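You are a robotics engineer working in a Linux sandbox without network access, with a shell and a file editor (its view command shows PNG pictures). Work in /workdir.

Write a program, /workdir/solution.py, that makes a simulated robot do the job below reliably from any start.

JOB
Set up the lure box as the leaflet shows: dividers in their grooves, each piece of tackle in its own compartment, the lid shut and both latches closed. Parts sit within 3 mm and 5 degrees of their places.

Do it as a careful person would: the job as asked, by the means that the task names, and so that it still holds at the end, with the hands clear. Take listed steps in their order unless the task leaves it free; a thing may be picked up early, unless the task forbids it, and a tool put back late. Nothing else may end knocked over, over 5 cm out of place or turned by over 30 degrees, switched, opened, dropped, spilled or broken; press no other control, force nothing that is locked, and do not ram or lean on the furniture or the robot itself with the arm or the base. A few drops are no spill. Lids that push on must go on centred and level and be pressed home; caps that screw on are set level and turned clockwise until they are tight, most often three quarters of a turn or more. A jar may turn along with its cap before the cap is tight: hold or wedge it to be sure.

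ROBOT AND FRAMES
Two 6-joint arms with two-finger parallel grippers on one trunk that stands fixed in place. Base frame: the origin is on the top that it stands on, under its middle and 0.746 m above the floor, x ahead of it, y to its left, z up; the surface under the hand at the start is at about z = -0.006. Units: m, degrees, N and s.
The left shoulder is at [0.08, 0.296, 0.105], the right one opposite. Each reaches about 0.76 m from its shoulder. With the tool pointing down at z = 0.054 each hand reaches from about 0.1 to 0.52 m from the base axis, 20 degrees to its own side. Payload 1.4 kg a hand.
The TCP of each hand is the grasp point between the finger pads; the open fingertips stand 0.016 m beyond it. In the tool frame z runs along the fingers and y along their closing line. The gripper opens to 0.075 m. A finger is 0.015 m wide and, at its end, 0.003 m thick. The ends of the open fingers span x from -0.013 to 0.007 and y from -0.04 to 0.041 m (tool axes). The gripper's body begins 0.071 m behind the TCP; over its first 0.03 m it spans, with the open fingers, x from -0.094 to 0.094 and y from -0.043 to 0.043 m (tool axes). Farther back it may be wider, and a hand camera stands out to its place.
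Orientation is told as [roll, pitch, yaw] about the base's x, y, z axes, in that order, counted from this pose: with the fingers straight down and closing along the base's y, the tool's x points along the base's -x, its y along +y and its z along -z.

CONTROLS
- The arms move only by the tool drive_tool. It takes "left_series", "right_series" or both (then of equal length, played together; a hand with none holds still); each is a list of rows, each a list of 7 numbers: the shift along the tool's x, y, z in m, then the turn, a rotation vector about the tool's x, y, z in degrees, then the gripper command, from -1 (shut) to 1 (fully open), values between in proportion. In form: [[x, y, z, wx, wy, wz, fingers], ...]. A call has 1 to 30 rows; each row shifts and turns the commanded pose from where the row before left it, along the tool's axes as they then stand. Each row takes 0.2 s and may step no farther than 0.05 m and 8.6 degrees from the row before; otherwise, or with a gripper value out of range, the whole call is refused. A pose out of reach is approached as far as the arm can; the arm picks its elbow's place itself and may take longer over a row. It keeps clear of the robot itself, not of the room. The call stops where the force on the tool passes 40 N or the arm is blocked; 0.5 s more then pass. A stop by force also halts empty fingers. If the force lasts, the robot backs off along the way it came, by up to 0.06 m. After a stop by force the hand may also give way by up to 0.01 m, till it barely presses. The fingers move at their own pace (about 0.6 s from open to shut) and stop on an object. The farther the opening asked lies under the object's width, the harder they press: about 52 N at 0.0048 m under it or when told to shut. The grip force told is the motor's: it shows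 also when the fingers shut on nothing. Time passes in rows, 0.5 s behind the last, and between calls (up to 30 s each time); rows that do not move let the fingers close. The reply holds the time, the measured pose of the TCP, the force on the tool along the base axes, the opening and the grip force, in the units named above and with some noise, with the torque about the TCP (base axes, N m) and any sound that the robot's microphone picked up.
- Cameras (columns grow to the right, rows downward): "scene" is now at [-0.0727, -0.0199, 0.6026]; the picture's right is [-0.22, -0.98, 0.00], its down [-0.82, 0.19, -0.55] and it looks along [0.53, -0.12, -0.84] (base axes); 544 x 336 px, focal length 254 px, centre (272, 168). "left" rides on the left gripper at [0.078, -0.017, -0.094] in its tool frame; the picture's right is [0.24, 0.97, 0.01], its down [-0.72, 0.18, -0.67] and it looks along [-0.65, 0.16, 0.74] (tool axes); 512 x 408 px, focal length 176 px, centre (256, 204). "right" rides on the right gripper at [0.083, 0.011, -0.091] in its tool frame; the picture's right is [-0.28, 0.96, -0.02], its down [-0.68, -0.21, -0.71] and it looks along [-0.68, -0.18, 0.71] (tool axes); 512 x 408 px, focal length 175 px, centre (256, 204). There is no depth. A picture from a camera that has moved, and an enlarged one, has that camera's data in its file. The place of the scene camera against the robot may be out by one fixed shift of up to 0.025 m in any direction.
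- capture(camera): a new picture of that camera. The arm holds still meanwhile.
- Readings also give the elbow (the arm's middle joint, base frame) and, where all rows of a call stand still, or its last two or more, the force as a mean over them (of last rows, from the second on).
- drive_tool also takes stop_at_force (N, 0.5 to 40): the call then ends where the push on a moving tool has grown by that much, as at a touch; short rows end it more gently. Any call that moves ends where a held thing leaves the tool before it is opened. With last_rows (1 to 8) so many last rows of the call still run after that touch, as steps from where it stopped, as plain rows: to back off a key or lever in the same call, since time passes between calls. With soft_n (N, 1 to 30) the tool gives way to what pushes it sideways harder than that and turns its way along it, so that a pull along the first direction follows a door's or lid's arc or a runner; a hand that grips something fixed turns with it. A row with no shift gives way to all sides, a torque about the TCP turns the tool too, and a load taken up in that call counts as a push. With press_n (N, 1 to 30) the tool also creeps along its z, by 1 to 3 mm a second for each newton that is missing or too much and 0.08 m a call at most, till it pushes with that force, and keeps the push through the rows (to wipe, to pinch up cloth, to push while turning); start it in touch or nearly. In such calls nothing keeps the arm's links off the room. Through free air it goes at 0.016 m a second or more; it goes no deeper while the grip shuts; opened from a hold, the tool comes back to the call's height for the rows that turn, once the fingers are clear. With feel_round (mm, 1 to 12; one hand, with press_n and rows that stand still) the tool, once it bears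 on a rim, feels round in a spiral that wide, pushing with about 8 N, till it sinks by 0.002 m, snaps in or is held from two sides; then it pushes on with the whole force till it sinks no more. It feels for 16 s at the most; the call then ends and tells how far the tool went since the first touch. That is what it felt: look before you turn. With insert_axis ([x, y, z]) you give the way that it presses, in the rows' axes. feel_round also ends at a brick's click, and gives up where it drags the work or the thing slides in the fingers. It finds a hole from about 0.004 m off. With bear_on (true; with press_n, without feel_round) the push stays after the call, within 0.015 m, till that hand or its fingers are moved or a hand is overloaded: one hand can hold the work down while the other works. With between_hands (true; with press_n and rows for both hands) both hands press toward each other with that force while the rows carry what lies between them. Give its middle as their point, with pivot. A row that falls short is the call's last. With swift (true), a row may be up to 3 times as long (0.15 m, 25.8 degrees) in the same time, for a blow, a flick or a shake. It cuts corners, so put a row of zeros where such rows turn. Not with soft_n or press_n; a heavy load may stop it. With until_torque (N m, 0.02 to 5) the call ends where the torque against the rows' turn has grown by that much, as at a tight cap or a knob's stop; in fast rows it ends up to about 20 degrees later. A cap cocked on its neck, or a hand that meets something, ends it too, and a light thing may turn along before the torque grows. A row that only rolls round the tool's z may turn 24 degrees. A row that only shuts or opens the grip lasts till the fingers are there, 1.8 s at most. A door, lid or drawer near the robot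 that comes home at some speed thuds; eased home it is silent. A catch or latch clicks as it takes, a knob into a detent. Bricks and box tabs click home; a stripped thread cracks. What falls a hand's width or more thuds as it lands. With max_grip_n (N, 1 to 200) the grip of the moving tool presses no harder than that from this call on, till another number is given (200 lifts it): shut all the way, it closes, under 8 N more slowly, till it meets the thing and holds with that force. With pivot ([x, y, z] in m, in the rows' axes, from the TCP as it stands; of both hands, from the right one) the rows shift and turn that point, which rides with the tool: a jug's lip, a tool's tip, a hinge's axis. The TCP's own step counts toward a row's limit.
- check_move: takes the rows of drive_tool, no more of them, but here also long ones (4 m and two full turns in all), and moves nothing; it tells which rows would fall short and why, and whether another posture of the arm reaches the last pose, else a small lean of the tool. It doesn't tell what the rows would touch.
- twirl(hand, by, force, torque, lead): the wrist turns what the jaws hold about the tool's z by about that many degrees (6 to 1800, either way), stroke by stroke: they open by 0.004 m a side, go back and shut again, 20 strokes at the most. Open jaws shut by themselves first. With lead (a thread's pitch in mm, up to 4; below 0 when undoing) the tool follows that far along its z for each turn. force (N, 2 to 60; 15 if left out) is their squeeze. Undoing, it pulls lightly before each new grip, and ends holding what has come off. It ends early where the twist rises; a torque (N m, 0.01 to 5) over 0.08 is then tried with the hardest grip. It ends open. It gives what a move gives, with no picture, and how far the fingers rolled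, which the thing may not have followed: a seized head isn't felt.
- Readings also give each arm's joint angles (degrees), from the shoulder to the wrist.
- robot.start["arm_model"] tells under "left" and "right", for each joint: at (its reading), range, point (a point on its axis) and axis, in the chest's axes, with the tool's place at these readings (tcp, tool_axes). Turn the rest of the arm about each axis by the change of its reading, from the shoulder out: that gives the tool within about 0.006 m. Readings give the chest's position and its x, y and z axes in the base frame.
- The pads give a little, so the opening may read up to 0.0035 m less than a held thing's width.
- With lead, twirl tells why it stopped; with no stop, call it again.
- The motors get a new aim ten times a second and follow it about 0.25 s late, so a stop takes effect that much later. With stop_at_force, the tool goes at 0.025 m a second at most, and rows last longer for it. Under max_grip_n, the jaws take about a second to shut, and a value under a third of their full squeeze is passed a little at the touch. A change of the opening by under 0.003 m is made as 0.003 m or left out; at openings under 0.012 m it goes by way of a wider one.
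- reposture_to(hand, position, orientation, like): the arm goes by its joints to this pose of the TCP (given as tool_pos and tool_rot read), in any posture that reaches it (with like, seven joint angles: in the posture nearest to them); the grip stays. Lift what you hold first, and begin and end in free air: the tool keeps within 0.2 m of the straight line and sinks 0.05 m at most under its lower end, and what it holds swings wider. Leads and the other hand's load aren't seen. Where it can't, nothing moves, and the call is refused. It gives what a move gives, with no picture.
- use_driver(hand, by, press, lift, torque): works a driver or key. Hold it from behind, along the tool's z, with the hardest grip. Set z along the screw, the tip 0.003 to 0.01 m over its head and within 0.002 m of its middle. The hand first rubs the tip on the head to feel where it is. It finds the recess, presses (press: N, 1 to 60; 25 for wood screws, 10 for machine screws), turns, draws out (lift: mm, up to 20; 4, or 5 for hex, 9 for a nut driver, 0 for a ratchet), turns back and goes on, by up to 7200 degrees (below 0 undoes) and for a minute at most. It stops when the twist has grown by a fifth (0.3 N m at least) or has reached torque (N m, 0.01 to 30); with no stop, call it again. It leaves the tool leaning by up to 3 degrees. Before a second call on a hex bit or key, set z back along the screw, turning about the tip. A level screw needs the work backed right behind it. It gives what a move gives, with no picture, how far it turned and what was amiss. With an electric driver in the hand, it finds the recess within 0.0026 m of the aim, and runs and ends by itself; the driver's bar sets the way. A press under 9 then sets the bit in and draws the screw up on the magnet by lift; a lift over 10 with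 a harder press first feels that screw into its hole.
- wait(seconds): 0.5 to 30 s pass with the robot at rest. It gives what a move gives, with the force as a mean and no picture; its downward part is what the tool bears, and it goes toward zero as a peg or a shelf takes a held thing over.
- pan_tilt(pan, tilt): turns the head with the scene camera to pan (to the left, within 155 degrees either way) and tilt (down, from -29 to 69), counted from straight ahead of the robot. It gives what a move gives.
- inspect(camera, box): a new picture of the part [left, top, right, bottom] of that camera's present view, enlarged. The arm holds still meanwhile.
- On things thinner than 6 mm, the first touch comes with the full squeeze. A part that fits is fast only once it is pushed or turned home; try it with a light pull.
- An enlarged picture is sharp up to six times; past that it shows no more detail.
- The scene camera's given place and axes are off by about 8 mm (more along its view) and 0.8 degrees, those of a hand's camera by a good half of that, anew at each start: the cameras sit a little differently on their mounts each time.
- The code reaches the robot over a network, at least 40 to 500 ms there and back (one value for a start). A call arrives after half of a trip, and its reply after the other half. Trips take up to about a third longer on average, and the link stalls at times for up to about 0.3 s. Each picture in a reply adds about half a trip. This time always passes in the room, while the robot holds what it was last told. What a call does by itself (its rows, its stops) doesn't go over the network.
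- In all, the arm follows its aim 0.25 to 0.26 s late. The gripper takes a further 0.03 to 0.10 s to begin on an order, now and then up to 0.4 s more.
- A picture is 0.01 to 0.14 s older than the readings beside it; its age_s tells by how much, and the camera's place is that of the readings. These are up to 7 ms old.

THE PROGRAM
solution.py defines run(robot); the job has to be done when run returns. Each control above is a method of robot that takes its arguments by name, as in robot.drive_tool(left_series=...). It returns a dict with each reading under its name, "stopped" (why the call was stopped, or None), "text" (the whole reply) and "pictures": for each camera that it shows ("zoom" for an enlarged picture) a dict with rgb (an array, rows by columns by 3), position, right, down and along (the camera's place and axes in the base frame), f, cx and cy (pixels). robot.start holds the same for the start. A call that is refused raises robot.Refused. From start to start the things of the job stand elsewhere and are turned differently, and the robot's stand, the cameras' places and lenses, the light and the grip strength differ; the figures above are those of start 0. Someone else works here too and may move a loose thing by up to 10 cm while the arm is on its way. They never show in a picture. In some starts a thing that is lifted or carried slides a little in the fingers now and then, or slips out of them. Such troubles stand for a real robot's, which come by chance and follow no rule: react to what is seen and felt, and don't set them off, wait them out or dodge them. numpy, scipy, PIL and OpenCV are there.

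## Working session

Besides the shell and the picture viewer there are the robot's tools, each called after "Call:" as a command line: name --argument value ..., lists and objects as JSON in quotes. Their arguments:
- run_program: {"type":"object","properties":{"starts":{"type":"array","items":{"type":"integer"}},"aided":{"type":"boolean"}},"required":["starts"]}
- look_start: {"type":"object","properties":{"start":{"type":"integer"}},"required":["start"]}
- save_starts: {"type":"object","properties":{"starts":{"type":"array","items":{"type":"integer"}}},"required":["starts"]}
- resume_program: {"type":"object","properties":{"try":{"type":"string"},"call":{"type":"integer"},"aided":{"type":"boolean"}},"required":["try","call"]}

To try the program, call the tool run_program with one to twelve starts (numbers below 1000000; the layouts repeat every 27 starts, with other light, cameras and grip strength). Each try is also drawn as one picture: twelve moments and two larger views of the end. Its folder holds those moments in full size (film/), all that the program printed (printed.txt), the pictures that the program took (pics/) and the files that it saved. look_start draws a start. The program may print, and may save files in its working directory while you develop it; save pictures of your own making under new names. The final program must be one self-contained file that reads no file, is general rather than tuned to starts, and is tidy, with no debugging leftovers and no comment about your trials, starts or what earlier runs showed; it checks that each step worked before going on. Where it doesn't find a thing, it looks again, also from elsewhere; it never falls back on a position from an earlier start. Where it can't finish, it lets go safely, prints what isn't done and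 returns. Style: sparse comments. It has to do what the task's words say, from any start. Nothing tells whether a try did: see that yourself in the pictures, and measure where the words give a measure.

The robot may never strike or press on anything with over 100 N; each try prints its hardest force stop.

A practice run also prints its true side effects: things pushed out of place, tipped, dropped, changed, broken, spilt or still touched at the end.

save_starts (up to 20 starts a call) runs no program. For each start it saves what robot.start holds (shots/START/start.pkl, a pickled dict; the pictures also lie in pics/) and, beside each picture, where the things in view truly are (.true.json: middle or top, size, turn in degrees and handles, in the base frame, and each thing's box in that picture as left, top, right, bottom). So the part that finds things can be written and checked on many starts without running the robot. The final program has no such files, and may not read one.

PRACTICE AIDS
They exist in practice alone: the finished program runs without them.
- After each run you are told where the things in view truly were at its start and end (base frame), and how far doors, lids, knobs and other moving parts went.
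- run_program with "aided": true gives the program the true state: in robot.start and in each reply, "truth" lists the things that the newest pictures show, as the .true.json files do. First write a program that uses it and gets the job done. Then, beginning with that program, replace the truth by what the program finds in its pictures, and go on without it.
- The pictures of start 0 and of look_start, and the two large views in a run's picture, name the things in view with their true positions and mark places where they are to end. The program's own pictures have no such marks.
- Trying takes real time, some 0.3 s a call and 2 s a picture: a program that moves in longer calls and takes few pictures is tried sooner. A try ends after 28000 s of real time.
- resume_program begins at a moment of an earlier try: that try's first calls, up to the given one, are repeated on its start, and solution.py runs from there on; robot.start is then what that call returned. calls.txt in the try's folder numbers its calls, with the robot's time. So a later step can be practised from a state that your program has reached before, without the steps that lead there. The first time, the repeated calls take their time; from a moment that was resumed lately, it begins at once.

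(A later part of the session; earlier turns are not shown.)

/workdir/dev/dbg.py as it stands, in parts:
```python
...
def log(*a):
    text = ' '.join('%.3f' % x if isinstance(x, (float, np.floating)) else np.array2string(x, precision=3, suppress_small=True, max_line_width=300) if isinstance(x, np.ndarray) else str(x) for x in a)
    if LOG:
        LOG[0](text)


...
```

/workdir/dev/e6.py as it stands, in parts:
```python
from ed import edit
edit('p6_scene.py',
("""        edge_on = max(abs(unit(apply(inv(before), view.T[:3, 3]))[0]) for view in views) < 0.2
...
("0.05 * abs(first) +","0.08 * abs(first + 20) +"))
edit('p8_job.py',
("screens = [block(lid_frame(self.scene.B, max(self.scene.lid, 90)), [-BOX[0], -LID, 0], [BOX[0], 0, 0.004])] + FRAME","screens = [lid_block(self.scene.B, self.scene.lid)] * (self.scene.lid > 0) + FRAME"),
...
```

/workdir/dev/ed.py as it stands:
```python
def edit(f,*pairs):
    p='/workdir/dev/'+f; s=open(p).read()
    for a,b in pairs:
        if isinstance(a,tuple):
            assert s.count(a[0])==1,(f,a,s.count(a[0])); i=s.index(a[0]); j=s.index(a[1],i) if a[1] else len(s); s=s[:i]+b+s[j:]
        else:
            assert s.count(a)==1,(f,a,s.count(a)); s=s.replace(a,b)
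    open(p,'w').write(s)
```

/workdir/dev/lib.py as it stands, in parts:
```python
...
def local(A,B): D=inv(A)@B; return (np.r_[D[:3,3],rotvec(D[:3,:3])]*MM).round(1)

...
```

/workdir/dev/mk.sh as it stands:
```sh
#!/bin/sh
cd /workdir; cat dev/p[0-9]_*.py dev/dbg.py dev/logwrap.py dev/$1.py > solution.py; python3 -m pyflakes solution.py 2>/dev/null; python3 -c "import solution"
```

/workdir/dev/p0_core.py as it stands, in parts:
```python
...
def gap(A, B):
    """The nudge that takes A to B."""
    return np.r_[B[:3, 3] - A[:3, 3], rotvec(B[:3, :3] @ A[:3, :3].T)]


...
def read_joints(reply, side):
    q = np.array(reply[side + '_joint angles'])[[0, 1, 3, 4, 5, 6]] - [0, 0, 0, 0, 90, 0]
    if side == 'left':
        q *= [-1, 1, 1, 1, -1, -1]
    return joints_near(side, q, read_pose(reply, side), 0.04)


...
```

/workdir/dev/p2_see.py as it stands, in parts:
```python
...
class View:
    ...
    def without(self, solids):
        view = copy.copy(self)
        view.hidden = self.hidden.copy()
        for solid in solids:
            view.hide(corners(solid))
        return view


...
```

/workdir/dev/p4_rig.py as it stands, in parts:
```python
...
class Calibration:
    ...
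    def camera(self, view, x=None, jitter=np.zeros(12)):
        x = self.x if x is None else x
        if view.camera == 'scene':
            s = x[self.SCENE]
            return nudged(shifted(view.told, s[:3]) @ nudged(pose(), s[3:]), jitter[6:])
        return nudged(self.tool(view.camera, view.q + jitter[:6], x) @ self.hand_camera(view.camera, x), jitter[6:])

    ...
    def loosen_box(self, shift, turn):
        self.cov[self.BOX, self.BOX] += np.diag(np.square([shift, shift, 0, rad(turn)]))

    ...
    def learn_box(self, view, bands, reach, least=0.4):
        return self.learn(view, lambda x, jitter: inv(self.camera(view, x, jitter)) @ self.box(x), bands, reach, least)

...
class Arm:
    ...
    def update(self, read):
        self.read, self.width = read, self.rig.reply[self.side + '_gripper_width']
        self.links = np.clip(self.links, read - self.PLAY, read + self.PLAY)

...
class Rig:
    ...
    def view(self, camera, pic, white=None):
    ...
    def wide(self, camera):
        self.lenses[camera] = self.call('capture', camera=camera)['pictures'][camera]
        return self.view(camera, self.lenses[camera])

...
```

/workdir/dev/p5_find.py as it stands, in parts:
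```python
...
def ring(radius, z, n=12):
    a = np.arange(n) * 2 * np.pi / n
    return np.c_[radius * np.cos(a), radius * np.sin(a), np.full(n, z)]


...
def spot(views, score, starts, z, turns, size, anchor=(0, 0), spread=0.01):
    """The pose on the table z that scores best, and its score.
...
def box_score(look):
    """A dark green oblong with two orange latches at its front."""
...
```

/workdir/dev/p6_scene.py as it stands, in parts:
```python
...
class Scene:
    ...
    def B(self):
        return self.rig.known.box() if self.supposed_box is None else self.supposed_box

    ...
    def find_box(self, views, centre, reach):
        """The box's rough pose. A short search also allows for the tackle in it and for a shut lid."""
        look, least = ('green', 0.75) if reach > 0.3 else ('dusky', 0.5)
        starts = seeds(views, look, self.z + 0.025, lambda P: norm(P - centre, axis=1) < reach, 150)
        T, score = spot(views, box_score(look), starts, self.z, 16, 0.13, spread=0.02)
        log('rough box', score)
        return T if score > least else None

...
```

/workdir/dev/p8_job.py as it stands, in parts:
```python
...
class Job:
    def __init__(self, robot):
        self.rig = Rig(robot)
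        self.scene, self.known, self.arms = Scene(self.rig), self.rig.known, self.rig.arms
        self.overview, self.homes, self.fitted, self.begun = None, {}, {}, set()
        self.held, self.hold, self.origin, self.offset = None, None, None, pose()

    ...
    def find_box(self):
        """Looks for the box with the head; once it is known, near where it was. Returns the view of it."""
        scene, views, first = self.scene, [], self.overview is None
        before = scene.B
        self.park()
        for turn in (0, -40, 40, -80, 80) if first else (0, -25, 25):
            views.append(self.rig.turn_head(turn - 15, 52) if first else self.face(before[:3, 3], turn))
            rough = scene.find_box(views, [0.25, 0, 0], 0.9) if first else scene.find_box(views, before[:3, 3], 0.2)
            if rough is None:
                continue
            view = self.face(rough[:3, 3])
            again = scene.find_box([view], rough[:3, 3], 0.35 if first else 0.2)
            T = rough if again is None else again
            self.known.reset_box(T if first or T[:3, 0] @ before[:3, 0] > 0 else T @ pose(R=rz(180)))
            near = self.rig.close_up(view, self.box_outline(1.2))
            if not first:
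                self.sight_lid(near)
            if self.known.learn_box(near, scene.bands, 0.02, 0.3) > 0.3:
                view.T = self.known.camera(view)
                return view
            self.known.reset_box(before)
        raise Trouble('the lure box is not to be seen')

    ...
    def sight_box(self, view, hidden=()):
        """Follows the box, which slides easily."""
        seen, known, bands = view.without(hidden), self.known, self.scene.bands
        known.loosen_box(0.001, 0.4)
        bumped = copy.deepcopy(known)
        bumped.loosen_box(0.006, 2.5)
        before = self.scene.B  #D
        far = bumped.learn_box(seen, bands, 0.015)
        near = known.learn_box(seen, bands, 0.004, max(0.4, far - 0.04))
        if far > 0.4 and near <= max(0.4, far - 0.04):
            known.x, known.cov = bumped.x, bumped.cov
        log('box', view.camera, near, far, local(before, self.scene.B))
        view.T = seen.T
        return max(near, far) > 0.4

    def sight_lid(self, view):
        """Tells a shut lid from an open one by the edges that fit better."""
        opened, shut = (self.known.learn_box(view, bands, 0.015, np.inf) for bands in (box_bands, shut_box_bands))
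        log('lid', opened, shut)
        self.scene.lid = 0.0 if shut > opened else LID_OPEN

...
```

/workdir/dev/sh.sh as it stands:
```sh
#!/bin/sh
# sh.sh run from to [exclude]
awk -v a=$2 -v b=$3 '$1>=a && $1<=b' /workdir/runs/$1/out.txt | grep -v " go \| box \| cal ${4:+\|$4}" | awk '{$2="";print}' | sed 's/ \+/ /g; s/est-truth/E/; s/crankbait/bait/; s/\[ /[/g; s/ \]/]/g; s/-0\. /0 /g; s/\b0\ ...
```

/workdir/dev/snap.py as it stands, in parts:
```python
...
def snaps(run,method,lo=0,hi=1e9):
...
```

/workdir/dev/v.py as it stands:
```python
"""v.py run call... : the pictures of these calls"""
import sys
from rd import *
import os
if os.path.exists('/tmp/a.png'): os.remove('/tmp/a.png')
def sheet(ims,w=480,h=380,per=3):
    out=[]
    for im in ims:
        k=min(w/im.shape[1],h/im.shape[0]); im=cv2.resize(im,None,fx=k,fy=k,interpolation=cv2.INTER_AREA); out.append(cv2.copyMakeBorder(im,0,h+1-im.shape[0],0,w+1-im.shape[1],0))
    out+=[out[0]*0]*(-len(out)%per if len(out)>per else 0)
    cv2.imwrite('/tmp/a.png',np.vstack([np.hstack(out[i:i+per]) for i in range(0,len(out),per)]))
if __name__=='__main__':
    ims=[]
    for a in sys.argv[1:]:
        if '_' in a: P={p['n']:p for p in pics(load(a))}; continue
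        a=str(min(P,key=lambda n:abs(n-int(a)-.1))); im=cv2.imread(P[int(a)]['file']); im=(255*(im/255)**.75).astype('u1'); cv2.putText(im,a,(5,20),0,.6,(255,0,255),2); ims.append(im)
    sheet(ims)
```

```bash
cd /workdir/dev; cat > e1.py <<'E'
from ed import edit
edit('p6_scene.py',
('''        T, score = spot(views, box_score(look), starts, self.z, 16, 0.13, spread=0.02)''',
'''        T, score = spot(views, box_score(look), np.vstack([starts, centre + ring(0.002, 0)]), self.z, 16, 0.13, spread=0.02)'''))
edit('p8_job.py',
('''        self.overview, self.homes, self.fitted, self.begun = None, {}, {}, set()
''','''        self.overview, self.just_found, self.homes, self.fitted, self.begun = None, False, {}, {}, set()
'''),
('''                view.T = self.known.camera(view)
                return view
''','''                view.T, self.just_found = self.known.camera(view), not first
                return view
'''),
(('        """Follows the box, which slides easily."""','    def sight_lid'),
'''        """Follows the box, which slides easily. Just after the head has found it, fainter edges will do."""
        seen, known, bands = view.without(hidden), self.known, self.scene.bands
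        least, self.just_found = 0.3 if self.just_found else 0.4, False
        known.loosen_box(0.001, 0.4)
        bumped = copy.deepcopy(known)
        bumped.loosen_box(0.006, 2.5)
        before = self.scene.B  #D
        far = bumped.learn_box(seen, bands, 0.015)
        near = known.learn_box(seen, bands, 0.004, max(least, far - 0.04))
        if far > 0.4 and near <= max(least, far - 0.04):
            known.x, known.cov = bumped.x, bumped.cov
        log('box', view.camera, near, far, local(before, self.scene.B))
        view.T = seen.T
        return near > least or far > 0.4

'''))
E
python3 e1.py; sh mk.sh r10; cat > k52.py <<'E'
from snap import *
R=None
for i,job,a in snaps('060_start475','find_box',680,800):
    R=job.rig.robot
    k=next(k for k in range(i+1,i+12) if R.L[k][1]=='capture')
    job.rig.reply=R.L[k][3]
    for arm in job.arms.values(): arm.update(read_joints(R.L[k][3],arm.side)); arm.links=arm.read
    R.i=k-1
    v=job.rig.wide('scene'); T=job.scene.find_box([v],job.scene.B[:3,3],0.2)
    print(i,k,None if T is None else (gap(job.scene.B,T)*1000).round())
E
python3 k52.py 2>&1 | tail -30; python3 v.py 060_start475 216 689 693
```

```text
060_start475 865 866 239
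Traceback (most recent call last):
  File "/workdir/dev/k52.py", line 7, in <module>
    for arm in job.arms.values(): arm.update(read_joints(R.L[k][3],arm.side)); arm.links=arm.read
                                             ~~~~~~~~~~~^^^^^^^^^^^^^^^^^^^^
  File "parts", line 163, in read_joints
KeyError: 'right_joint angles'
```

View /tmp/a.png

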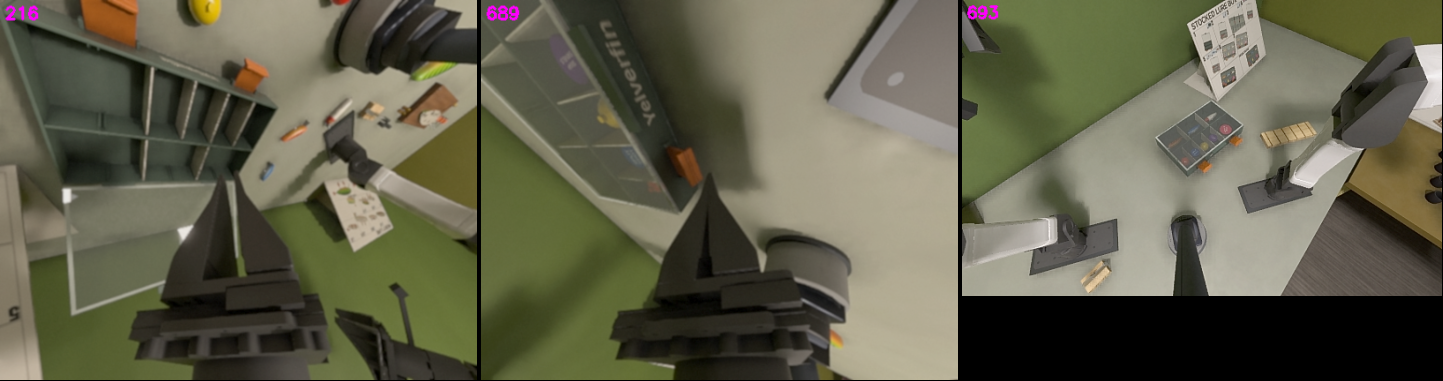

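```bash
cd /workdir/dev; sed -i "s/job.rig.reply=R.L\[k\]\[3\]/job.rig.reply=R.L[k-1][3]/; s/read_joints(R.L\[k\]\[3\]/read_joints(R.L[k-1][3]/" k52.py; python3 k52.py 2>&1 | tail -30
```

```text
689 693 [-5. -2.  0.  0.  0.  4.]
700 704 [ 1.  1.  0.  0.  0. -9.]
714 718 [-0. -1.  0.  0.  0. -7.]
724 728 [-3.  7.  0.  0.  0.  9.]
734 738 [-3.  7.  0.  0.  0.  7.]
744 748 [ 0. -2.  0.  0.  0. -4.]
756 760 [-3.  6.  0.  0.  0.  8.]
768 772 [-4. -3.  0.  0.  0. 27.]
780 784 [-7. -4.  0.  0.  0. -5.]
792 796 [ 3. -1.  0.  0.  0.  9.]
```

```bash
cd /workdir; sh dev/sh.sh 060_start480 513 600 | cut -c1-140 | grep -v " down \|keeled\| go " | head -50; echo; sh dev/sh.sh 060_start486 677 726 | cut -c1-150 | grep -v " down \|keeled\| go " | head -30; cat dev/p5_match.py
```

```text
513 held 0.394 [-2.7 -0.9 -2.1 -1. 17.8 -9.6]
513 TROUBLE the orange bait has turned in the fingers
513 plan orange bait 1.996 14.000 -inf
513 stopover 1.059 [0.46 -0.32 -0.004]
516 held 0.504 [2.2 -0.4 1.9 2.2 -17.1 -2.]
516 TROUBLE the orange bait has turned in the fingers
516 plan orange bait -0.809 14.000 -inf
516 stopover 1.059 [0.4 -0.36 -0.004]
519 held 0.506 [0.1 0.2 -0.2 0 -1.2 0.]
522 plan orange bait 14.000 14.000 16.800
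526 sight 0.403
526 take orange bait 14.000 right (0, 0, 0, 0) 14.000 moved [1.3 0.7 0 0 0 0.1]
529 sight 0.399
529 take orange bait 14.000 right (0, 0, 0, 0) 14.000 moved [-0.5 -0.4 0 0 0 -0.4]
533 gripped 0.001 17.900 [1.8, 0.9, 2.8]
541 held 0.416 [0.3 -0.2 -0.7 0 -0.2 0.6]
547 hover [0.094 -0.515 43.689]
551 near [-0.603 0.006 1.807]
552 set [-0.366 0.209 -0.017]
556 seat orange bait 0.466 [-0.8 -0.5 0 0 0 0.2]
556 == stow the blue bait
556 plan blue bait 14.000 14.000 16.800
559 found white bait [0.056 0.133 -0.004] -45.285 0.895 0.161
560 sight 0.411
560 take blue bait 14.000 right (0, 0, 0, 180) 14.000 moved [-1.1 -1.4 0 0 0 0.2]
562 found white bait [0.057 0.134 -0.004] -45.901 0.860 0.170
562 refresh white bait True 0.518 0.008
563 sight 0.386
563 take blue bait 14.000 right (0, 0, 0, 180) 14.000 moved [-0.2 1.1 0 0 0 0.1]
566 gripped 0.001 18.300 [0.2, 0.0, 2.9]
573 held 0.283 [0.2 0.1 1.6 0 -0.1 -0.7]
576 hover [0.56 0.164 44.055]
580 near [-0.278 0.256 2.06]
583 set [-0.414 0.175 0.936]
587 seat blue bait 0.412 [-0.7 -1. 0 0 0 0.3]
587 == stow the white bait
587 plan white bait 14.000 14.000 2.468
595 stopover 14.100 [0.14 0.02 -0.004]

677 SLIDE rack 10.000 [-46.2 -18.5 -0.1 0 0 -0.5] (-15, 0, 0, 180) 10.431 []
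679 rack [0.487 -0.369 -0.] 150.281 0.551 False 1.004 22
679 take rack 10.431 right (-15, 0, 0, 180) 8.550 moved [-1. 3.4 0 0 0 -0.7]
683 gripped 0.005 74.500 [7.3, -0.6, 0.1]
685 TROUBLE the fingers did not get hold of the rack
694 SLIDE rack 10.000 [-44.9 -22.4 -0.1 0 0 0.2] (-30, 0, 0, 180) 9.882 []
696 rack [0.488 -0.369 -0.] 150.582 0.515 False 0.993 23
696 take rack 9.882 right (-30, 0, 0, 180) 8.100 moved [-1.1 -0.7 0 0 0 0.3]
699 gripped 0.001 59.500 [-0.8, -1.0, 3.2]
700 slid [-1.7 -1. 0.2 0.2 -0.2 0.2] [-8.2, -1.0, -1.7]
703 rack [0.536 -0.372 0.001] 150.245 0.569 False 0.983 23
703 after [0.8 0.8 1.7 0 0 -0.2]
703 == check the filled box
706 seat divider 0.636 [0.4 0 0.4 -0.2 0.3 0.1]
707 seat divider 0.611 [-0.7 -0.4 -1.5 -0.5 0 0.5]
708 seat divider 0.619 [-0.3 0.1 -1.5 -0.4 0 0.3]
709 seat divider 0.536 [0.1 -0.1 0.7 0 0.2 -0.]
710 seat divider 0.640 [0.4 0 1. -0.5 0.2 -0.]
711 seat divider 0.525 [-0.1 -0.3 -1.3 -0.4 0.1 0.4]
712 seat red bobber 0.609 [-0.4 -0.8 0 0 0 0.]
713 seat split shot tub 0.659 [0.8 0.4 -0.1 0 0 0.]
714 seat yellow bobber 0.574 [-1.2 -0.2 0.1 0 0 0.]
715 seat swivel tub 0.555 [1.8 0.3 -0.1 0 0 0.]
716 seat leader spool 0.427 [0.3 -0.4 0.1 0 0 0.]
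717 seat orange bait 0.434 [-1. 1.3 0 0 0 1.5]
718 seat blue bait 0.389 [-0.3 -1.1 0 0 0 -0.]
719 seat white bait 0.429 [0.8 -1.1 0 0 0 -0.6]
719 == put the divider block back
719 == shut the lid
719 stroke lid_stroke 8.963 right (-0.118, 10, 20, 0, -30)


# ---------------------------------------------------------------- matching outlines

class Shape:
    """Points along the edges of a convex solid. Its tint names a layer that is stronger inside than around it.

    It shows only from its side: a direction, and the least cosine between that and the line of sight.
    """

    def __init__(self, points, tint=None, side=(UP, -2)):
        self.points, self.tint, self.side, hull, rows = points, tint, side, ConvexHull(points), []
        for i, k in np.argwhere(hull.neighbors > np.arange(len(hull.neighbors))[:, None]):
            faces = hull.equations[[i, hull.neighbors[i, k]], :3]
            a, b = points[np.delete(hull.simplices[i], k)]
            if faces[0] @ faces[1] < 0.9999:
                n = max(1, int((75 if len(points) < 20 else 35) * np.sqrt(norm(b - a))))
                rows += [[a + (b - a) * (j + 0.5) / n, unit(b - a), *faces] for j in range(n)]
        self.edges = np.array(rows)

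    def seen(self, view, T, screens):
        """The edge points that the view shows, and what each asks of the edge field."""
        P, along, one, other = self.edges.transpose(1, 0, 2)
        sight = unit(apply(inv(T), view.T[:3, 3]) - P)
        facing = (sight * one).sum(1) > 0, (sight * other).sum(1) > 0
        rim = facing[0] != facing[1]
        keep = (rim | (facing[0] & ((one * other).sum(1) < 0.92))) & (sight @ self.side[0] > self.side[1])
        W = apply(T, P[keep])
        keep[keep] = view.shows(np.clip(view.project(W), -9, 9999), 2) & ~behind(W + 0.003 * unit(view.T[:3, 3] - W), view.T[:3, 3], screens)
        out = np.cross(along, sight)[keep]
        out *= np.sign((out * (one + other)[keep]).sum(1))[:, None]
        x, y = unit((out @ T[:3, :3].T @ view.T[:3, :3])[:, :2]).T
        share = rim[keep] * (0.6 if self.tint else 0.0)
        weight = norm(out, axis=1) * np.where(rim[keep], 1, 0.6)
        return P[keep], np.c_[(1 - share) * (x * x - y * y), (1 - share) * 2 * x * y, -share * x, -share * y] * weight[:, None], weight.sum()


def edge_field(view, tint, blur):
    """For each pixel, the direction of the edges near it (as a doubled angle) and the slope of a layer."""
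    def slope(image):
        return [cv2.Sobel(image, -1, 1 - k, k) / 8 for k in (0, 1)]

    if (tint, 0) not in view.layers:
        x, y = slope(layer(view, 'logs'))
        power = (x * x + y * y).mean(2)
        total = power + 6 * np.median(power) + 0.006 ** 2 + 0.25 * cv2.dilate(power, np.ones((5, 5)))
        # Under a wide blur, smooth shading would outweigh the edges.
        shading = 6 * cv2.morphologyEx(power, cv2.MORPH_OPEN, np.ones((9, 9)))
        u, v = slope(layer(view, tint or 'light'))
        steep = cv2.dilate(np.hypot(u, v), np.ones((5, 5))) + 0.04
        view.layers[tint, 0] = [np.dstack([1.25 * (x * x - y * y).mean(2) / t, 2.5 * (x * y).mean(2) / t, u / steep, v / steep])
                                for t in (total, total + shading)]
    if (tint, blur) not in view.layers:
        view.layers[tint, blur] = cv2.GaussianBlur(view.layers[tint, 0][blur > 2], (0, 0), blur) * np.float32(np.hypot(1, blur / 1.3))
    return view.layers[tint, blur]


def match(views, parts, T, sigma, screens=(), pivot=(0, 0, 0)):
    """Fits the outlines of parts, each (shape, pose in the thing), for a thing that is near T.

    sigma is the doubt about T: shifts along and turns about its own axes at the pivot.
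    Returns the pose and how well the edges agree (up to 1).
    """
    rng, sigma, P0 = np.random.default_rng(0), np.asarray(sigma, float), pose(pivot)
    mean, cov = np.zeros(6), np.eye(6) * 1.7
    span = np.vstack([corners(block(T @ at, s.points.min(0), s.points.max(0))) for s, at in parts])
    views = [view.cropped(np.c_[span, np.full(len(span), 0.012 + 3 * sigma[:3].max())]) for view in views]
    for count in [320] + [160] * 21 + [1]:
        X = mean + rng.normal(size=(count, 6)) @ np.linalg.cholesky(cov).T * (np.arange(count) > 0)[:, None]
        poses = np.tile(np.eye(4), (count, 1, 1))
        poses[:, :3, 3], poses[:, :3, :3] = (X * sigma)[:, :3], Rotation.from_rotvec((X * sigma)[:, 3:]).as_matrix()
        poses = T @ P0 @ poses @ inv(P0)
        hiding = list(screens) + [block(poses[0] @ at, s.points.min(0), s.points.max(0)) for s, at in parts if len(s.points) < 20]
        value, quality = -(X * X).sum(1) / 2, []
        for view in views:
            M, got, most = np.float32(inv(view.T) @ poses), 0.0, 1e-6
            for shape, at in parts:
                P, wanted, weight = shape.seen(view, poses[0] @ at, hiding if len(parts) > 1 else screens)
                if len(P):
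                    uv = view.pixels(np.float32(apply(at, P)) @ M[:, :3, :3].transpose(0, 2, 1) + M[:, None, :3, 3])
                    blur = 2 ** int(np.clip(np.log2(0.5 * np.median(norm(uv.std(0), axis=1)) + 1e-6), 0, 4))
                    got, most = got + (sample(edge_field(view, shape.tint, blur), uv) * wanted).sum((1, 2)), most + weight
            value = value + 40 * got / max(most, 40)
            quality += [got[0] / most] if most > 15 else []
        best = X[np.argsort(-value)[:20]]
        cov = 0.35 * cov + 0.6 * (best - mean).T @ (best - mean) / len(best)
        mean = np.average(best, axis=0, weights=1 / np.arange(3, 3 + len(best)))
    return poses[0], np.mean(quality or [0.0])


def best_fit(fits):
    return max(fits, key=lambda fit: fit[1])
```

```bash
cd /workdir; grep -B1 "has turned in the fingers" runs/0[456]*/out.txt | grep held | sed 's/runs.//; s/out.txt//' | cut -c1-130; grep -h "turned in the" runs/0[456]*/out.txt | cut -d' ' -f1,4-6
```

```text
040_start219/-507 766 held 0.465 [  1.5  -0.7   1.3   0.2 -14.3  -2.4] est-truth [ 1.7 -1.5 -0.4] yaw 1.5 tilt 11
040_start304/-351 598 held 0.551 [  8.9   2.6  -1.    0.  -36.6   0. ] est-truth [-1.   0.6 -5.9] yaw 0.0 tilt 0
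041_start304/-312 542 held 0.489 [ 10.   -0.1   3.9  -0.  -41.    0. ] est-truth [ 0.   0.5 -1.5] yaw 0.0 tilt 0
041_start304/-315 556 held 0.446 [  0.6 -10.9   2.3 -40.7   0.   -0.1] est-truth [ 1.6  0.4 -2.1] yaw 0.0 tilt 45
041_start307/-352 531 held 0.512 [  9.1  -0.3   4.2  -0.  -39.2  -0. ] est-truth [-0.6 -0.5 -0.2] yaw 0.0 tilt 0
046_start435/-544 880 held 0.435 [  2.    0.4   2.8  -0.  -25.7   0.2] 
048_start434/-76 141 held 0.390 [  1.9  -2.4  -2.2   0.1 -13.4   2.6] est-truth [-0.2  1.  -0.4] yaw -0.7 tilt 15
058_start462/-456 679 held 0.524 [  1.7  -0.2   0.8  -0.  -18.3   0.1] 
060_start480/-513 806 held 0.394 [-2.7 -0.9 -2.1 -1.  17.8 -9.6] 
060_start480/-516 814 held 0.504 [  2.2  -0.4   1.9   2.2 -17.1  -2. ] 
507 the blue crankbait
351 the yellow bobber
312 the yellow bobber
315 the yellow bobber
352 the yellow bobber
544 the blue crankbait
76 the orange crankbait
456 the blue crankbait
513 the orange crankbait
516 the orange crankbait
```

Call:
run_program --starts '[488,489,490,491,492,493,494,495,496,497]'

```text
start 488: the program ran to its end; ended at 1520 s after 934 calls; force stops 0; side effects: none; picture: runs/061_start488/film.png
truly, at the start (base frame, m): lure box middle [0.319, -0.143, 0.017], turned -44.0 degrees; divider middle [0.421, -0.301, 0.02], turned -38.0 degrees; divider middle [0.448, -0.322, 0.02], turned -38.0 degrees; divider middle [0.475, -0.343, 0.02], turned -38.0 degrees; divider middle [0.501, -0.364, 0.02], turned -38.0 degrees; divider middle [0.528, -0.385, 0.02], turned -38.0 degrees; divider middle [0.554, -0.407, 0.02], turned -38.0 degrees; round bobber middle [0.327, -0.357, 0.011], turned 179.0 degrees; split shot tub middle [0.249, -0.25, 0.008], turned 87.0 degrees; round bobber middle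 [0.416, -0.532, 0.011], turned 133.0 degrees; swivel tub middle [0.114, -0.057, 0.008], turned -123.0 degrees; leader spool middle [0.53, -0.562, 0.003], turned -38.0 degrees; small crankbait middle [0.324, 0.048, 0.003], turned 139.0 degrees; small crankbait middle [0.14, 0.081, 0.003], turned -143.0 degrees; small crankbait middle [0.202, -0.329, 0.003], turned 24.0 degrees; right lure box latch middle [0.301, -0.268, 0.022], turned to 70.0 degrees (shut 0.0, open 70.0)
truly, at the end (base frame, m): lure box middle [0.32, -0.141, 0.017], turned -44.0 degrees; divider middle [0.261, -0.139, 0.018], turned -44.0 degrees; divider middle [0.229, -0.108, 0.018], turned -44.0 degrees; divider middle [0.293, -0.169, 0.018], turned -44.0 degrees; divider middle [0.324, -0.2, 0.018], turned -44.0 degrees; divider middle [0.319, -0.078, 0.018], turned -44.0 degrees; divider middle [0.382, -0.14, 0.018], turned -44.0 degrees; round bobber middle [0.215, -0.093, 0.015], turned -45.0 degrees; split shot tub middle [0.244, -0.123, 0.012], turned 73.0 degrees; round bobber middle [0.277, -0.154, 0.015], turned 90.0 degrees; swivel tub middle [0.308, -0.183, 0.012], turned 163.0 degrees; leader spool middle [0.357, -0.231, 0.007], turned 54.0 degrees; small crankbait middle [0.288, -0.051, 0.007], turned -44.0 degrees; small crankbait middle [0.349, -0.111, 0.007], turned -46.0 degrees; small crankbait middle [0.412, -0.171, 0.007], turned -45.0 degrees
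truly, parts that move: right lure box latch turns from 0 (shut) to 70 (open) degrees: 70 at the start, -0 to 70 on the way, -0 at the end; lure box lid turns from 0 (shut) to 130 (open) degrees: 130 at the start, 84.7 to 130 on the way, 84.7 at the end; left lure box latch turns from 0 (shut) to 70 (open) degrees: 70 at the start, -0 to 70 on the way, -0 at the end
END 2010 235 354

start 489: the program ran to its end; ended at 1191 s after 663 calls; force stops 0; side effects: none; picture: runs/061_start489/film.png
truly, at the start (base frame, m): lure box middle [0.283, -0.231, 0.015], turned -51.0 degrees; divider middle [0.448, -0.416, 0.018], turned -81.0 degrees; divider middle [0.453, -0.449, 0.018], turned -81.0 degrees; divider middle [0.458, -0.483, 0.018], turned -81.0 degrees; divider middle [0.464, -0.516, 0.018], turned -81.0 degrees; divider middle [0.469, -0.55, 0.018], turned -81.0 degrees; divider middle [0.474, -0.584, 0.018], turned -81.0 degrees; round bobber middle [0.392, -0.639, 0.009], turned -142.0 degrees; split shot tub middle [0.552, -0.3, 0.006], turned -69.0 degrees; round bobber middle [0.341, -0.504, 0.009], turned 103.0 degrees; swivel tub middle [0.536, -0.37, 0.006], turned -95.0 degrees; leader spool middle [0.205, -0.414, 0.001], turned -63.0 degrees; small crankbait middle [0.207, 0.116, 0.001], turned 14.0 degrees; small crankbait middle [-0.014, -0.222, 0.001], turned 146.0 degrees; small crankbait middle [0.097, -0.08, 0.001], turned -163.0 degrees; right lure box latch middle [0.25, -0.354, 0.02], turned to 70.0 degrees (shut 0.0, open 70.0)
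truly, at the end (base frame, m): lure box middle [0.313, -0.213, 0.015], turned -37.0 degrees; divider middle [0.22, -0.19, 0.016], turned -37.0 degrees; divider middle [0.255, -0.217, 0.016], turned -37.0 degrees; divider middle [0.29, -0.244, 0.016], turned -37.0 degrees; divider middle [0.325, -0.27, 0.016], turned -37.0 degrees; divider middle [0.306, -0.15, 0.016], turned -37.0 degrees; divider middle [0.376, -0.203, 0.016], turned -37.0 degrees; round bobber middle [0.2, -0.178, 0.013], turned 2.0 degrees; split shot tub middle [0.236, -0.204, 0.01], turned -105.0 degrees; round bobber middle [0.273, -0.229, 0.013], turned 67.0 degrees; swivel tub middle [0.307, -0.256, 0.01], turned -132.0 degrees; leader spool middle [0.36, -0.298, 0.005], turned -26.0 degrees; small crankbait middle [0.269, -0.125, 0.005], turned -37.0 degrees; small crankbait middle [0.339, -0.178, 0.005], turned -37.0 degrees; small crankbait middle [0.411, -0.232, 0.005], turned -37.0 degrees
truly, parts that move: right lure box latch turns from 0 (shut) to 70 (open) degrees: 70 at the start, -0 to 70 on the way, -0 at the end; lure box lid turns from 0 (shut) to 130 (open) degrees: 130 at the start, 11.4 to 130 on the way, 11.4 at the end; left lure box latch turns from 0 (shut) to 70 (open) degrees: 70 at the start, -0 to 70 on the way, -0 at the end
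END 1668 217 353

start 490: the program ran to its end; ended at 1233 s after 653 calls; force stops 0; side effects: none; picture: runs/061_start490/film.png
truly, at the start (base frame, m): lure box middle [0.394, 0.042, 0.02], turned -27.0 degrees; divider middle [0.358, -0.245, 0.023], turned -54.0 degrees; divider middle [0.378, -0.272, 0.023], turned -54.0 degrees; divider middle [0.398, -0.3, 0.023], turned -54.0 degrees; divider middle [0.418, -0.327, 0.023], turned -54.0 degrees; divider middle [0.438, -0.355, 0.023], turned -54.0 degrees; divider middle [0.457, -0.382, 0.023], turned -54.0 degrees; round bobber middle [0.319, -0.346, 0.014], turned -24.0 degrees; split shot tub middle [0.136, -0.227, 0.011], turned -180.0 degrees; round bobber middle [0.496, -0.254, 0.014], turned -150.0 degrees; swivel tub middle [0.215, -0.042, 0.011], turned 88.0 degrees; leader spool middle [0.257, -0.131, 0.006], turned 5.0 degrees; small crankbait middle [0.137, -0.14, 0.006], turned -5.0 degrees; small crankbait middle [0.085, -0.041, 0.006], turned 26.0 degrees; small crankbait middle [0.159, 0.196, 0.006], turned -54.0 degrees; divider block middle [0.407, -0.313, 0.006], turned -54.0 degrees
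truly, at the end (base frame, m): lure box middle [0.394, 0.043, 0.02], turned -28.0 degrees; divider middle [0.454, 0.063, 0.021], turned -28.0 degrees; divider middle [0.416, -0.011, 0.021], turned -28.0 degrees; divider middle [0.376, 0.104, 0.021], turned -28.0 degrees; divider middle [0.298, 0.05, 0.021], turned -28.0 degrees; divider middle [0.337, 0.03, 0.021], turned -28.0 degrees; divider middle [0.376, 0.009, 0.021], turned -28.0 degrees; round bobber middle [0.279, 0.059, 0.018], turned -51.0 degrees; split shot tub middle [0.318, 0.039, 0.015], turned -179.0 degrees; round bobber middle [0.357, 0.02, 0.018], turned -178.0 degrees; swivel tub middle [0.395, -0.001, 0.015], turned 60.0 degrees; leader spool middle [0.456, -0.031, 0.01], turned 68.0 degrees; small crankbait middle [0.337, 0.122, 0.01], turned -30.0 degrees; small crankbait middle [0.415, 0.081, 0.01], turned -28.0 degrees; small crankbait middle [0.493, 0.04, 0.01], turned -29.0 degrees; lure box lid middle [0.395, 0.045, 0.044], turned to -0.0 degrees (shut 0.0, open 130.0)
truly, parts that move: lure box lid turns from 0 (shut) to 130 (open) degrees: 130 at the start, -0 to 130 on the way, -0 at the end; left lure box latch turns from 0 (shut) to 70 (open) degrees: 70 at the start, -0 to 70 on the way, -0 at the end; right lure box latch turns from 0 (shut) to 70 (open) degrees: 70 at the start, -0 to 70 on the way, -0 at the end
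END 1669 129 263

start 491: the program ran to its end; ended at 1591 s after 892 calls; force stops 0; side effects: none; picture: runs/061_start491/film.png
truly, at the start (base frame, m): lure box middle [0.278, 0.109, 0.015], turned 99.0 degrees; divider middle [0.441, -0.135, 0.018], turned -4.0 degrees; divider middle [0.475, -0.137, 0.018], turned -4.0 degrees; divider middle [0.509, -0.14, 0.018], turned -4.0 degrees; divider middle [0.542, -0.142, 0.018], turned -4.0 degrees; divider middle [0.576, -0.145, 0.018], turned -4.0 degrees; divider middle [0.61, -0.148, 0.018], turned -4.0 degrees; round bobber middle [0.717, -0.149, 0.01], turned -128.0 degrees; split shot tub middle [0.428, -0.041, 0.007], turned 84.0 degrees; round bobber middle [0.219, -0.198, 0.01], turned 117.0 degrees; swivel tub middle [0.117, -0.18, 0.007], turned -101.0 degrees; leader spool middle [0.37, -0.236, 0.002], turned 12.0 degrees; small crankbait middle [0.006, 0.134, 0.002], turned -82.0 degrees; small crankbait middle [0.293, -0.129, 0.002], turned -16.0 degrees; small crankbait middle [0.105, -0.105, 0.002], turned 99.0 degrees; right lure box latch middle [0.368, 0.199, 0.021], turned to 70.0 degrees (shut 0.0, open 70.0)
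truly, at the end (base frame, m): lure box middle [0.273, 0.106, 0.015], turned 99.0 degrees; divider middle [0.324, 0.024, 0.016], turned -81.0 degrees; divider middle [0.317, 0.068, 0.016], turned -81.0 degrees; divider middle [0.31, 0.111, 0.016], turned -81.0 degrees; divider middle [0.304, 0.155, 0.016], turned -81.0 degrees; divider middle [0.234, 0.055, 0.016], turned 99.0 degrees; divider middle [0.222, 0.142, 0.016], turned 99.0 degrees; round bobber middle [0.328, 0.002, 0.014], turned 2.0 degrees; split shot tub middle [0.32, 0.045, 0.011], turned -177.0 degrees; round bobber middle [0.315, 0.089, 0.014], turned -145.0 degrees; swivel tub middle [0.307, 0.134, 0.011], turned -18.0 degrees; leader spool middle [0.298, 0.2, 0.006], turned -24.0 degrees; small crankbait middle [0.243, 0.012, 0.006], turned 98.0 degrees; small crankbait middle [0.229, 0.1, 0.006], turned 98.0 degrees; small crankbait middle [0.217, 0.187, 0.006], turned 98.0 degrees; right lure box latch middle [0.346, 0.192, 0.033], turned to -0.0 degrees (shut 0.0, open 70.0)
truly, parts that move: right lure box latch turns from 0 (shut) to 70 (open) degrees: 70 at the start, -0 to 70 on the way, -0 at the end; lure box lid turns from 0 (shut) to 130 (open) degrees: 130 at the start, 82.7 to 130 on the way, 82.7 at the end; left lure box latch turns from 0 (shut) to 70 (open) degrees: 70 at the start, -0 to 70 on the way, -0 at the end
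END 2165 321 352

start 492: the program ran to its end; ended at 1015 s after 657 calls; force stops 0; side effects: none; picture: runs/061_start492/film.png
truly, at the start (base frame, m): lure box middle [0.347, -0.108, 0.02], turned -54.0 degrees; divider middle [0.31, -0.347, 0.023], turned -42.0 degrees; divider middle [0.342, -0.362, 0.023], turned -43.0 degrees; divider middle [0.369, -0.384, 0.023], turned -42.0 degrees; divider middle [0.386, -0.415, 0.023], turned -42.0 degrees; divider middle [0.412, -0.438, 0.023], turned -42.0 degrees; divider middle [0.437, -0.461, 0.023], turned -42.0 degrees; split shot tub middle [0.268, -0.313, 0.012], turned -9.0 degrees; round bobber middle [0.491, -0.284, 0.015], turned -109.0 degrees; swivel tub middle [0.584, -0.21, 0.012], turned -110.0 degrees; leader spool middle [0.203, -0.239, 0.007], turned -19.0 degrees; small crankbait middle [0.181, -0.008, 0.007], turned -124.0 degrees; small crankbait middle [0.11, 0.08, 0.007], turned -49.0 degrees; small crankbait middle [0.161, 0.169, 0.007], turned 133.0 degrees; right lure box latch middle [0.307, -0.228, 0.026], turned to 70.0 degrees (shut 0.0, open 70.0); divider block middle [0.373, -0.403, 0.007], turned -42.0 degrees
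truly, at the end (base frame, m): lure box middle [0.346, -0.106, 0.02], turned -54.0 degrees; divider middle [0.314, -0.128, 0.021], turned -54.0 degrees; divider middle [0.357, -0.044, 0.021], turned -54.0 degrees; divider middle [0.408, -0.115, 0.021], turned -54.0 degrees; divider middle [0.289, -0.093, 0.021], turned -54.0 degrees; divider middle [0.263, -0.057, 0.021], turned -54.0 degrees; divider middle [0.34, -0.165, 0.021], turned -54.0 degrees; round bobber middle [0.25, -0.039, 0.019], turned -4.0 degrees; split shot tub middle [0.275, -0.075, 0.016], turned -64.0 degrees; round bobber middle [0.301, -0.111, 0.019], turned -164.0 degrees; swivel tub middle [0.327, -0.147, 0.016], turned 1.0 degrees; leader spool middle [0.367, -0.2, 0.011], turned 17.0 degrees; small crankbait middle [0.329, -0.009, 0.011], turned -54.0 degrees; small crankbait middle [0.383, -0.083, 0.011], turned -54.0 degrees; small crankbait middle [0.434, -0.152, 0.011], turned -55.0 degrees
truly, parts that move: right lure box latch turns from 0 (shut) to 70 (open) degrees: 70 at the start, -0 to 70 on the way, -0 at the end; lure box lid turns from 0 (shut) to 130 (open) degrees: 130 at the start, -0 to 130 on the way, -0 at the end; left lure box latch turns from 0 (shut) to 70 (open) degrees: 70 at the start, -0 to 70 on the way, -0 at the end
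END 1411 118 361

start 493: the program ran to its end; ended at 1191 s after 736 calls; force stops 0; side effects: none; picture: runs/061_start493/film.png
truly, at the start (base frame, m): lure box middle [0.346, -0.062, 0.022], turned -42.0 degrees; divider middle [0.43, -0.313, 0.025], turned -39.0 degrees; divider middle [0.456, -0.334, 0.025], turned -39.0 degrees; divider middle [0.483, -0.356, 0.025], turned -39.0 degrees; divider middle [0.509, -0.377, 0.025], turned -39.0 degrees; divider middle [0.536, -0.399, 0.025], turned -39.0 degrees; divider middle [0.562, -0.42, 0.025], turned -39.0 degrees; round bobber middle [0.495, -0.186, 0.016], turned -95.0 degrees; split shot tub middle [0.304, -0.251, 0.013], turned -120.0 degrees; round bobber middle [0.625, -0.296, 0.016], turned -123.0 degrees; swivel tub middle [0.611, -0.167, 0.013], turned -134.0 degrees; leader spool middle [0.03, -0.158, 0.008], turned 153.0 degrees; small crankbait middle [0.199, -0.117, 0.008], turned 140.0 degrees; small crankbait middle [0.155, 0.089, 0.008], turned -100.0 degrees; small crankbait middle [0.343, 0.179, 0.008], turned 163.0 degrees; right lure box latch middle [0.333, -0.188, 0.027], turned to 70.0 degrees (shut 0.0, open 70.0)
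truly, at the end (base frame, m): lure box middle [0.348, -0.059, 0.022], turned -42.0 degrees; divider middle [0.289, -0.058, 0.023], turned -42.0 degrees; divider middle [0.256, -0.029, 0.023], turned -42.0 degrees; divider middle [0.322, -0.088, 0.023], turned -42.0 degrees; divider middle [0.355, -0.117, 0.023], turned -42.0 degrees; divider middle [0.345, 0.004, 0.023], turned -42.0 degrees; divider middle [0.41, -0.055, 0.023], turned -42.0 degrees; round bobber middle [0.239, -0.014, 0.02], turned 176.0 degrees; split shot tub middle [0.273, -0.043, 0.017], turned -161.0 degrees; round bobber middle [0.305, -0.073, 0.02], turned -164.0 degrees; swivel tub middle [0.338, -0.101, 0.017], turned 169.0 degrees; leader spool middle [0.388, -0.146, 0.012], turned 126.0 degrees; small crankbait middle [0.311, 0.031, 0.012], turned -42.0 degrees; small crankbait middle [0.378, -0.027, 0.012], turned -42.0 degrees; small crankbait middle [0.442, -0.087, 0.012], turned -41.0 degrees
truly, parts that move: right lure box latch turns from 0 (shut) to 70 (open) degrees: 70 at the start, -0 to 70 on the way, -0 at the end; lure box lid turns from 0 (shut) to 130 (open) degrees: 130 at the start, -0 to 130 on the way, -0 at the end; left lure box latch turns from 0 (shut) to 70 (open) degrees: 70 at the start, -0 to 70 on the way, -0 at the end
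END 1665 159 354

start 494: the program ran to its end; ended at 1289 s after 817 calls; force stops 0; side effects: none; picture: runs/061_start494/film.png
truly, at the start (base frame, m): lure box middle [0.335, -0.082, 0.018], turned 50.0 degrees; divider middle [0.426, -0.294, 0.021], turned -37.0 degrees; divider middle [0.453, -0.315, 0.021], turned -37.0 degrees; divider middle [0.481, -0.335, 0.021], turned -37.0 degrees; divider middle [0.508, -0.355, 0.021], turned -37.0 degrees; divider middle [0.535, -0.376, 0.021], turned -37.0 degrees; divider middle [0.562, -0.396, 0.021], turned -37.0 degrees; round bobber middle [0.291, -0.284, 0.012], turned 21.0 degrees; split shot tub middle [0.498, -0.17, 0.009], turned -163.0 degrees; round bobber middle [0.417, -0.436, 0.012], turned 143.0 degrees; swivel tub middle [0.149, 0.003, 0.009], turned 104.0 degrees; leader spool middle [0.646, -0.326, 0.004], turned -34.0 degrees; small crankbait middle [0.215, 0.026, 0.004], turned -38.0 degrees; small crankbait middle [0.223, 0.18, 0.004], turned -156.0 degrees; small crankbait middle [0.167, -0.294, 0.004], turned 41.0 degrees; left lure box latch middle [0.364, -0.206, 0.023], turned to 70.0 degrees (shut 0.0, open 70.0)
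truly, at the end (base frame, m): lure box middle [0.34, -0.084, 0.018], turned 51.0 degrees; divider middle [0.314, -0.176, 0.019], turned 51.0 degrees; divider middle [0.342, -0.142, 0.019], turned 51.0 degrees; divider middle [0.37, -0.108, 0.019], turned 51.0 degrees; divider middle [0.398, -0.074, 0.019], turned 51.0 degrees; divider middle [0.277, -0.089, 0.019], turned 51.0 degrees; divider middle [0.333, -0.021, 0.019], turned 51.0 degrees; round bobber middle [0.3, -0.193, 0.016], turned 70.0 degrees; split shot tub middle [0.328, -0.159, 0.013], turned -112.0 degrees; round bobber middle [0.357, -0.124, 0.016], turned -167.0 degrees; swivel tub middle [0.384, -0.091, 0.013], turned 79.0 degrees; leader spool middle [0.425, -0.038, 0.008], turned 107.0 degrees; small crankbait middle [0.251, -0.123, 0.008], turned 51.0 degrees; small crankbait middle [0.308, -0.057, 0.008], turned 51.0 degrees; small crankbait middle [0.364, 0.013, 0.008], turned 50.0 degrees
truly, parts that move: left lure box latch turns from 0 (shut) to 70 (open) degrees: 70 at the start, -0 to 70 on the way, -0 at the end; lure box lid turns from 0 (shut) to 130 (open) degrees: 130 at the start, 8.9 to 130 on the way, 8.9 at the end; right lure box latch turns from 0 (shut) to 70 (open) degrees: 70 at the start, -0 to 70 on the way, -0 at the end
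END 1774 205 355

start 495: the program ran to its end; ended at 1860 s after 1127 calls; force stops 0; side effects: none; picture: runs/061_start495/film.png
truly, at the start (base frame, m): lure box middle [0.311, -0.098, 0.013], turned -50.0 degrees; divider middle [0.492, -0.238, 0.016], turned -40.0 degrees; divider middle [0.518, -0.259, 0.016], turned -40.0 degrees; divider middle [0.531, -0.293, 0.016], turned -40.0 degrees; divider middle [0.57, -0.303, 0.016], turned -40.0 degrees; divider middle [0.596, -0.325, 0.016], turned -40.0 degrees; divider middle [0.622, -0.347, 0.016], turned -40.0 degrees; round bobber middle [0.428, -0.007, 0.008], turned 4.0 degrees; split shot tub middle [0.437, -0.375, 0.005], turned 59.0 degrees; round bobber middle [0.629, -0.214, 0.008], turned -62.0 degrees; swivel tub middle [0.328, -0.34, 0.005], turned 132.0 degrees; leader spool middle [0.19, 0.146, 0.0], turned -86.0 degrees; small crankbait middle [0.043, -0.134, 0.0], turned -10.0 degrees; small crankbait middle [0.199, -0.171, 0.0], turned 152.0 degrees; small crankbait middle [0.031, 0.138, 0.0], turned -93.0 degrees; lure box lid middle [0.423, -0.004, 0.102], turned to 130.0 degrees (shut 0.0, open 130.0)
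truly, at the end (base frame, m): lure box middle [0.323, -0.085, 0.013], turned -50.0 degrees; divider middle [0.237, -0.043, 0.014], turned -50.0 degrees; divider middle [0.266, -0.077, 0.014], turned -50.0 degrees; divider middle [0.294, -0.11, 0.014], turned -49.0 degrees; divider middle [0.323, -0.144, 0.014], turned -50.0 degrees; divider middle [0.329, -0.022, 0.014], turned -50.0 degrees; divider middle [0.386, -0.09, 0.014], turned -50.0 degrees; round bobber middle [0.222, -0.027, 0.012], turned -170.0 degrees; split shot tub middle [0.251, -0.06, 0.009], turned -167.0 degrees; round bobber middle [0.279, -0.093, 0.012], turned 55.0 degrees; swivel tub middle [0.31, -0.128, 0.009], turned 83.0 degrees; leader spool middle [0.143, 0.047, 0.0], turned 90.0 degrees; small crankbait middle [0.043, -0.134, 0.0], turned -10.0 degrees; small crankbait middle [0.361, -0.17, 0.006], turned -42.0 degrees; small crankbait middle [0.031, 0.138, 0.0], turned -93.0 degrees; lure box lid middle [0.435, 0.01, 0.102], turned to 130.0 degrees (shut 0.0, open 130.0)
truly, parts that move: lure box lid turns from 0 (shut) to 130 (open) degrees: 130 at the start, 130 to 130 on the way, 130 at the end; right lure box latch turns from 0 (shut) to 70 (open) degrees: 70 at the start, 70 to 70 on the way, 70 at the end; left lure box latch turns from 0 (shut) to 70 (open) degrees: 70 at the start, 70 to 70 on the way, 70 at the end
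Could not stow the leader spool: the leader spool does not go into its place.
Not done: stow the leader spool; stow the orange crankbait; stow the blue crankbait; stow the white crankbait; check the filled box; shut the lid; close the left latch; close the right latch.
END 2351 272 352

start 496: the program ran to its end; ended at 1163 s after 701 calls; force stops 0; side effects: none; picture: runs/061_start496/film.png
truly, at the start (base frame, m): lure box middle [0.332, -0.058, 0.019], turned -45.0 degrees; divider middle [0.398, -0.317, 0.022], turned -8.0 degrees; divider middle [0.431, -0.322, 0.022], turned -8.0 degrees; divider middle [0.465, -0.327, 0.022], turned -8.0 degrees; divider middle [0.499, -0.332, 0.022], turned -8.0 degrees; divider middle [0.532, -0.336, 0.022], turned -8.0 degrees; divider middle [0.566, -0.341, 0.022], turned -8.0 degrees; split shot tub middle [0.499, -0.202, 0.011], turned -178.0 degrees; round bobber middle [0.652, -0.364, 0.014], turned 139.0 degrees; swivel tub middle [0.296, -0.335, 0.011], turned -121.0 degrees; leader spool middle [0.174, -0.187, 0.006], turned 37.0 degrees; small crankbait middle [0.038, -0.096, 0.006], turned 31.0 degrees; small crankbait middle [0.216, 0.207, 0.006], turned 123.0 degrees; small crankbait middle [0.18, 0.101, 0.006], turned 47.0 degrees; divider block middle [0.481, -0.329, 0.006], turned -8.0 degrees; right lure box latch middle [0.313, -0.184, 0.025], turned to 70.0 degrees (shut 0.0, open 70.0)
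truly, at the end (base frame, m): lure box middle [0.334, -0.057, 0.019], turned -44.0 degrees; divider middle [0.307, -0.085, 0.02], turned -44.0 degrees; divider middle [0.276, -0.054, 0.02], turned 136.0 degrees; divider middle [0.245, -0.023, 0.02], turned -44.0 degrees; divider middle [0.339, -0.116, 0.02], turned 136.0 degrees; divider middle [0.335, 0.006, 0.02], turned -44.0 degrees; divider middle [0.398, -0.055, 0.02], turned -44.0 degrees; round bobber middle [0.228, -0.008, 0.018], turned 19.0 degrees; split shot tub middle [0.259, -0.04, 0.015], turned 137.0 degrees; round bobber middle [0.292, -0.07, 0.018], turned 122.0 degrees; swivel tub middle [0.323, -0.1, 0.015], turned -166.0 degrees; leader spool middle [0.371, -0.147, 0.01], turned 81.0 degrees; small crankbait middle [0.301, 0.034, 0.01], turned -44.0 degrees; small crankbait middle [0.365, -0.026, 0.01], turned -44.0 degrees; small crankbait middle [0.428, -0.089, 0.01], turned -45.0 degrees
truly, parts that move: right lure box latch turns from 0 (shut) to 70 (open) degrees: 70 at the start, -0 to 70 on the way, -0 at the end; lure box lid turns from 0 (shut) to 130 (open) degrees: 130 at the start, 90.8 to 130 on the way, 90.8 at the end; left lure box latch turns from 0 (shut) to 70 (open) degrees: 70 at the start, -0 to 70 on the way, -0 at the end
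END 1597 166 259

start 497: the program ran to its end; ended at 1546 s after 783 calls; force stops 0; side effects: none; picture: runs/061_start497/film.png
truly, at the start (base frame, m): lure box middle [0.437, -0.117, 0.016], turned 41.0 degrees; divider middle [0.485, -0.335, 0.019], turned -88.0 degrees; divider middle [0.486, -0.369, 0.019], turned -88.0 degrees; divider middle [0.487, -0.403, 0.019], turned -88.0 degrees; divider middle [0.488, -0.437, 0.019], turned -88.0 degrees; divider middle [0.489, -0.471, 0.019], turned -88.0 degrees; divider middle [0.49, -0.505, 0.019], turned -88.0 degrees; round bobber middle [0.579, -0.604, 0.01], turned -54.0 degrees; split shot tub middle [0.36, -0.474, 0.007], turned -163.0 degrees; round bobber middle [0.182, -0.203, 0.01], turned 144.0 degrees; swivel tub middle [0.557, -0.375, 0.007], turned -126.0 degrees; leader spool middle [0.59, -0.283, 0.002], turned 156.0 degrees; small crankbait middle [0.279, -0.024, 0.002], turned 157.0 degrees; small crankbait middle [0.209, -0.057, 0.002], turned -31.0 degrees; small crankbait middle [0.129, -0.034, 0.002], turned -70.0 degrees; lure box lid middle [0.341, -0.005, 0.104], turned to 130.0 degrees (shut 0.0, open 130.0)
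truly, at the end (base frame, m): lure box middle [0.44, -0.125, 0.016], turned 23.0 degrees; divider middle [0.373, -0.195, 0.017], turned -157.0 degrees; divider middle [0.463, -0.066, 0.017], turned 23.0 degrees; divider middle [0.382, -0.1, 0.017], turned 23.0 degrees; divider middle [0.455, -0.16, 0.017], turned -157.0 degrees; divider middle [0.414, -0.177, 0.017], turned -157.0 degrees; divider middle [0.496, -0.144, 0.017], turned -157.0 degrees; round bobber middle [0.352, -0.203, 0.014], turned -17.0 degrees; split shot tub middle [0.394, -0.186, 0.011], turned -141.0 degrees; round bobber middle [0.434, -0.169, 0.014], turned 166.0 degrees; swivel tub middle [0.476, -0.152, 0.011], turned -103.0 degrees; leader spool middle [0.538, -0.128, 0.006], turned 87.0 degrees; small crankbait middle [0.342, -0.119, 0.006], turned 22.0 degrees; small crankbait middle [0.422, -0.084, 0.006], turned 23.0 degrees; small crankbait middle [0.505, -0.051, 0.006], turned 22.0 degrees
truly, parts that move: lure box lid turns from 0 (shut) to 130 (open) degrees: 130 at the start, 54.8 to 130 on the way, 54.8 at the end; left lure box latch turns from 0 (shut) to 70 (open) degrees: 70 at the start, -0 to 70 on the way, -0 at the end; right lure box latch turns from 0 (shut) to 70 (open) degrees: 70 at the start, -0 to 70 on the way, -0 at the end
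END 2004 215 353
```

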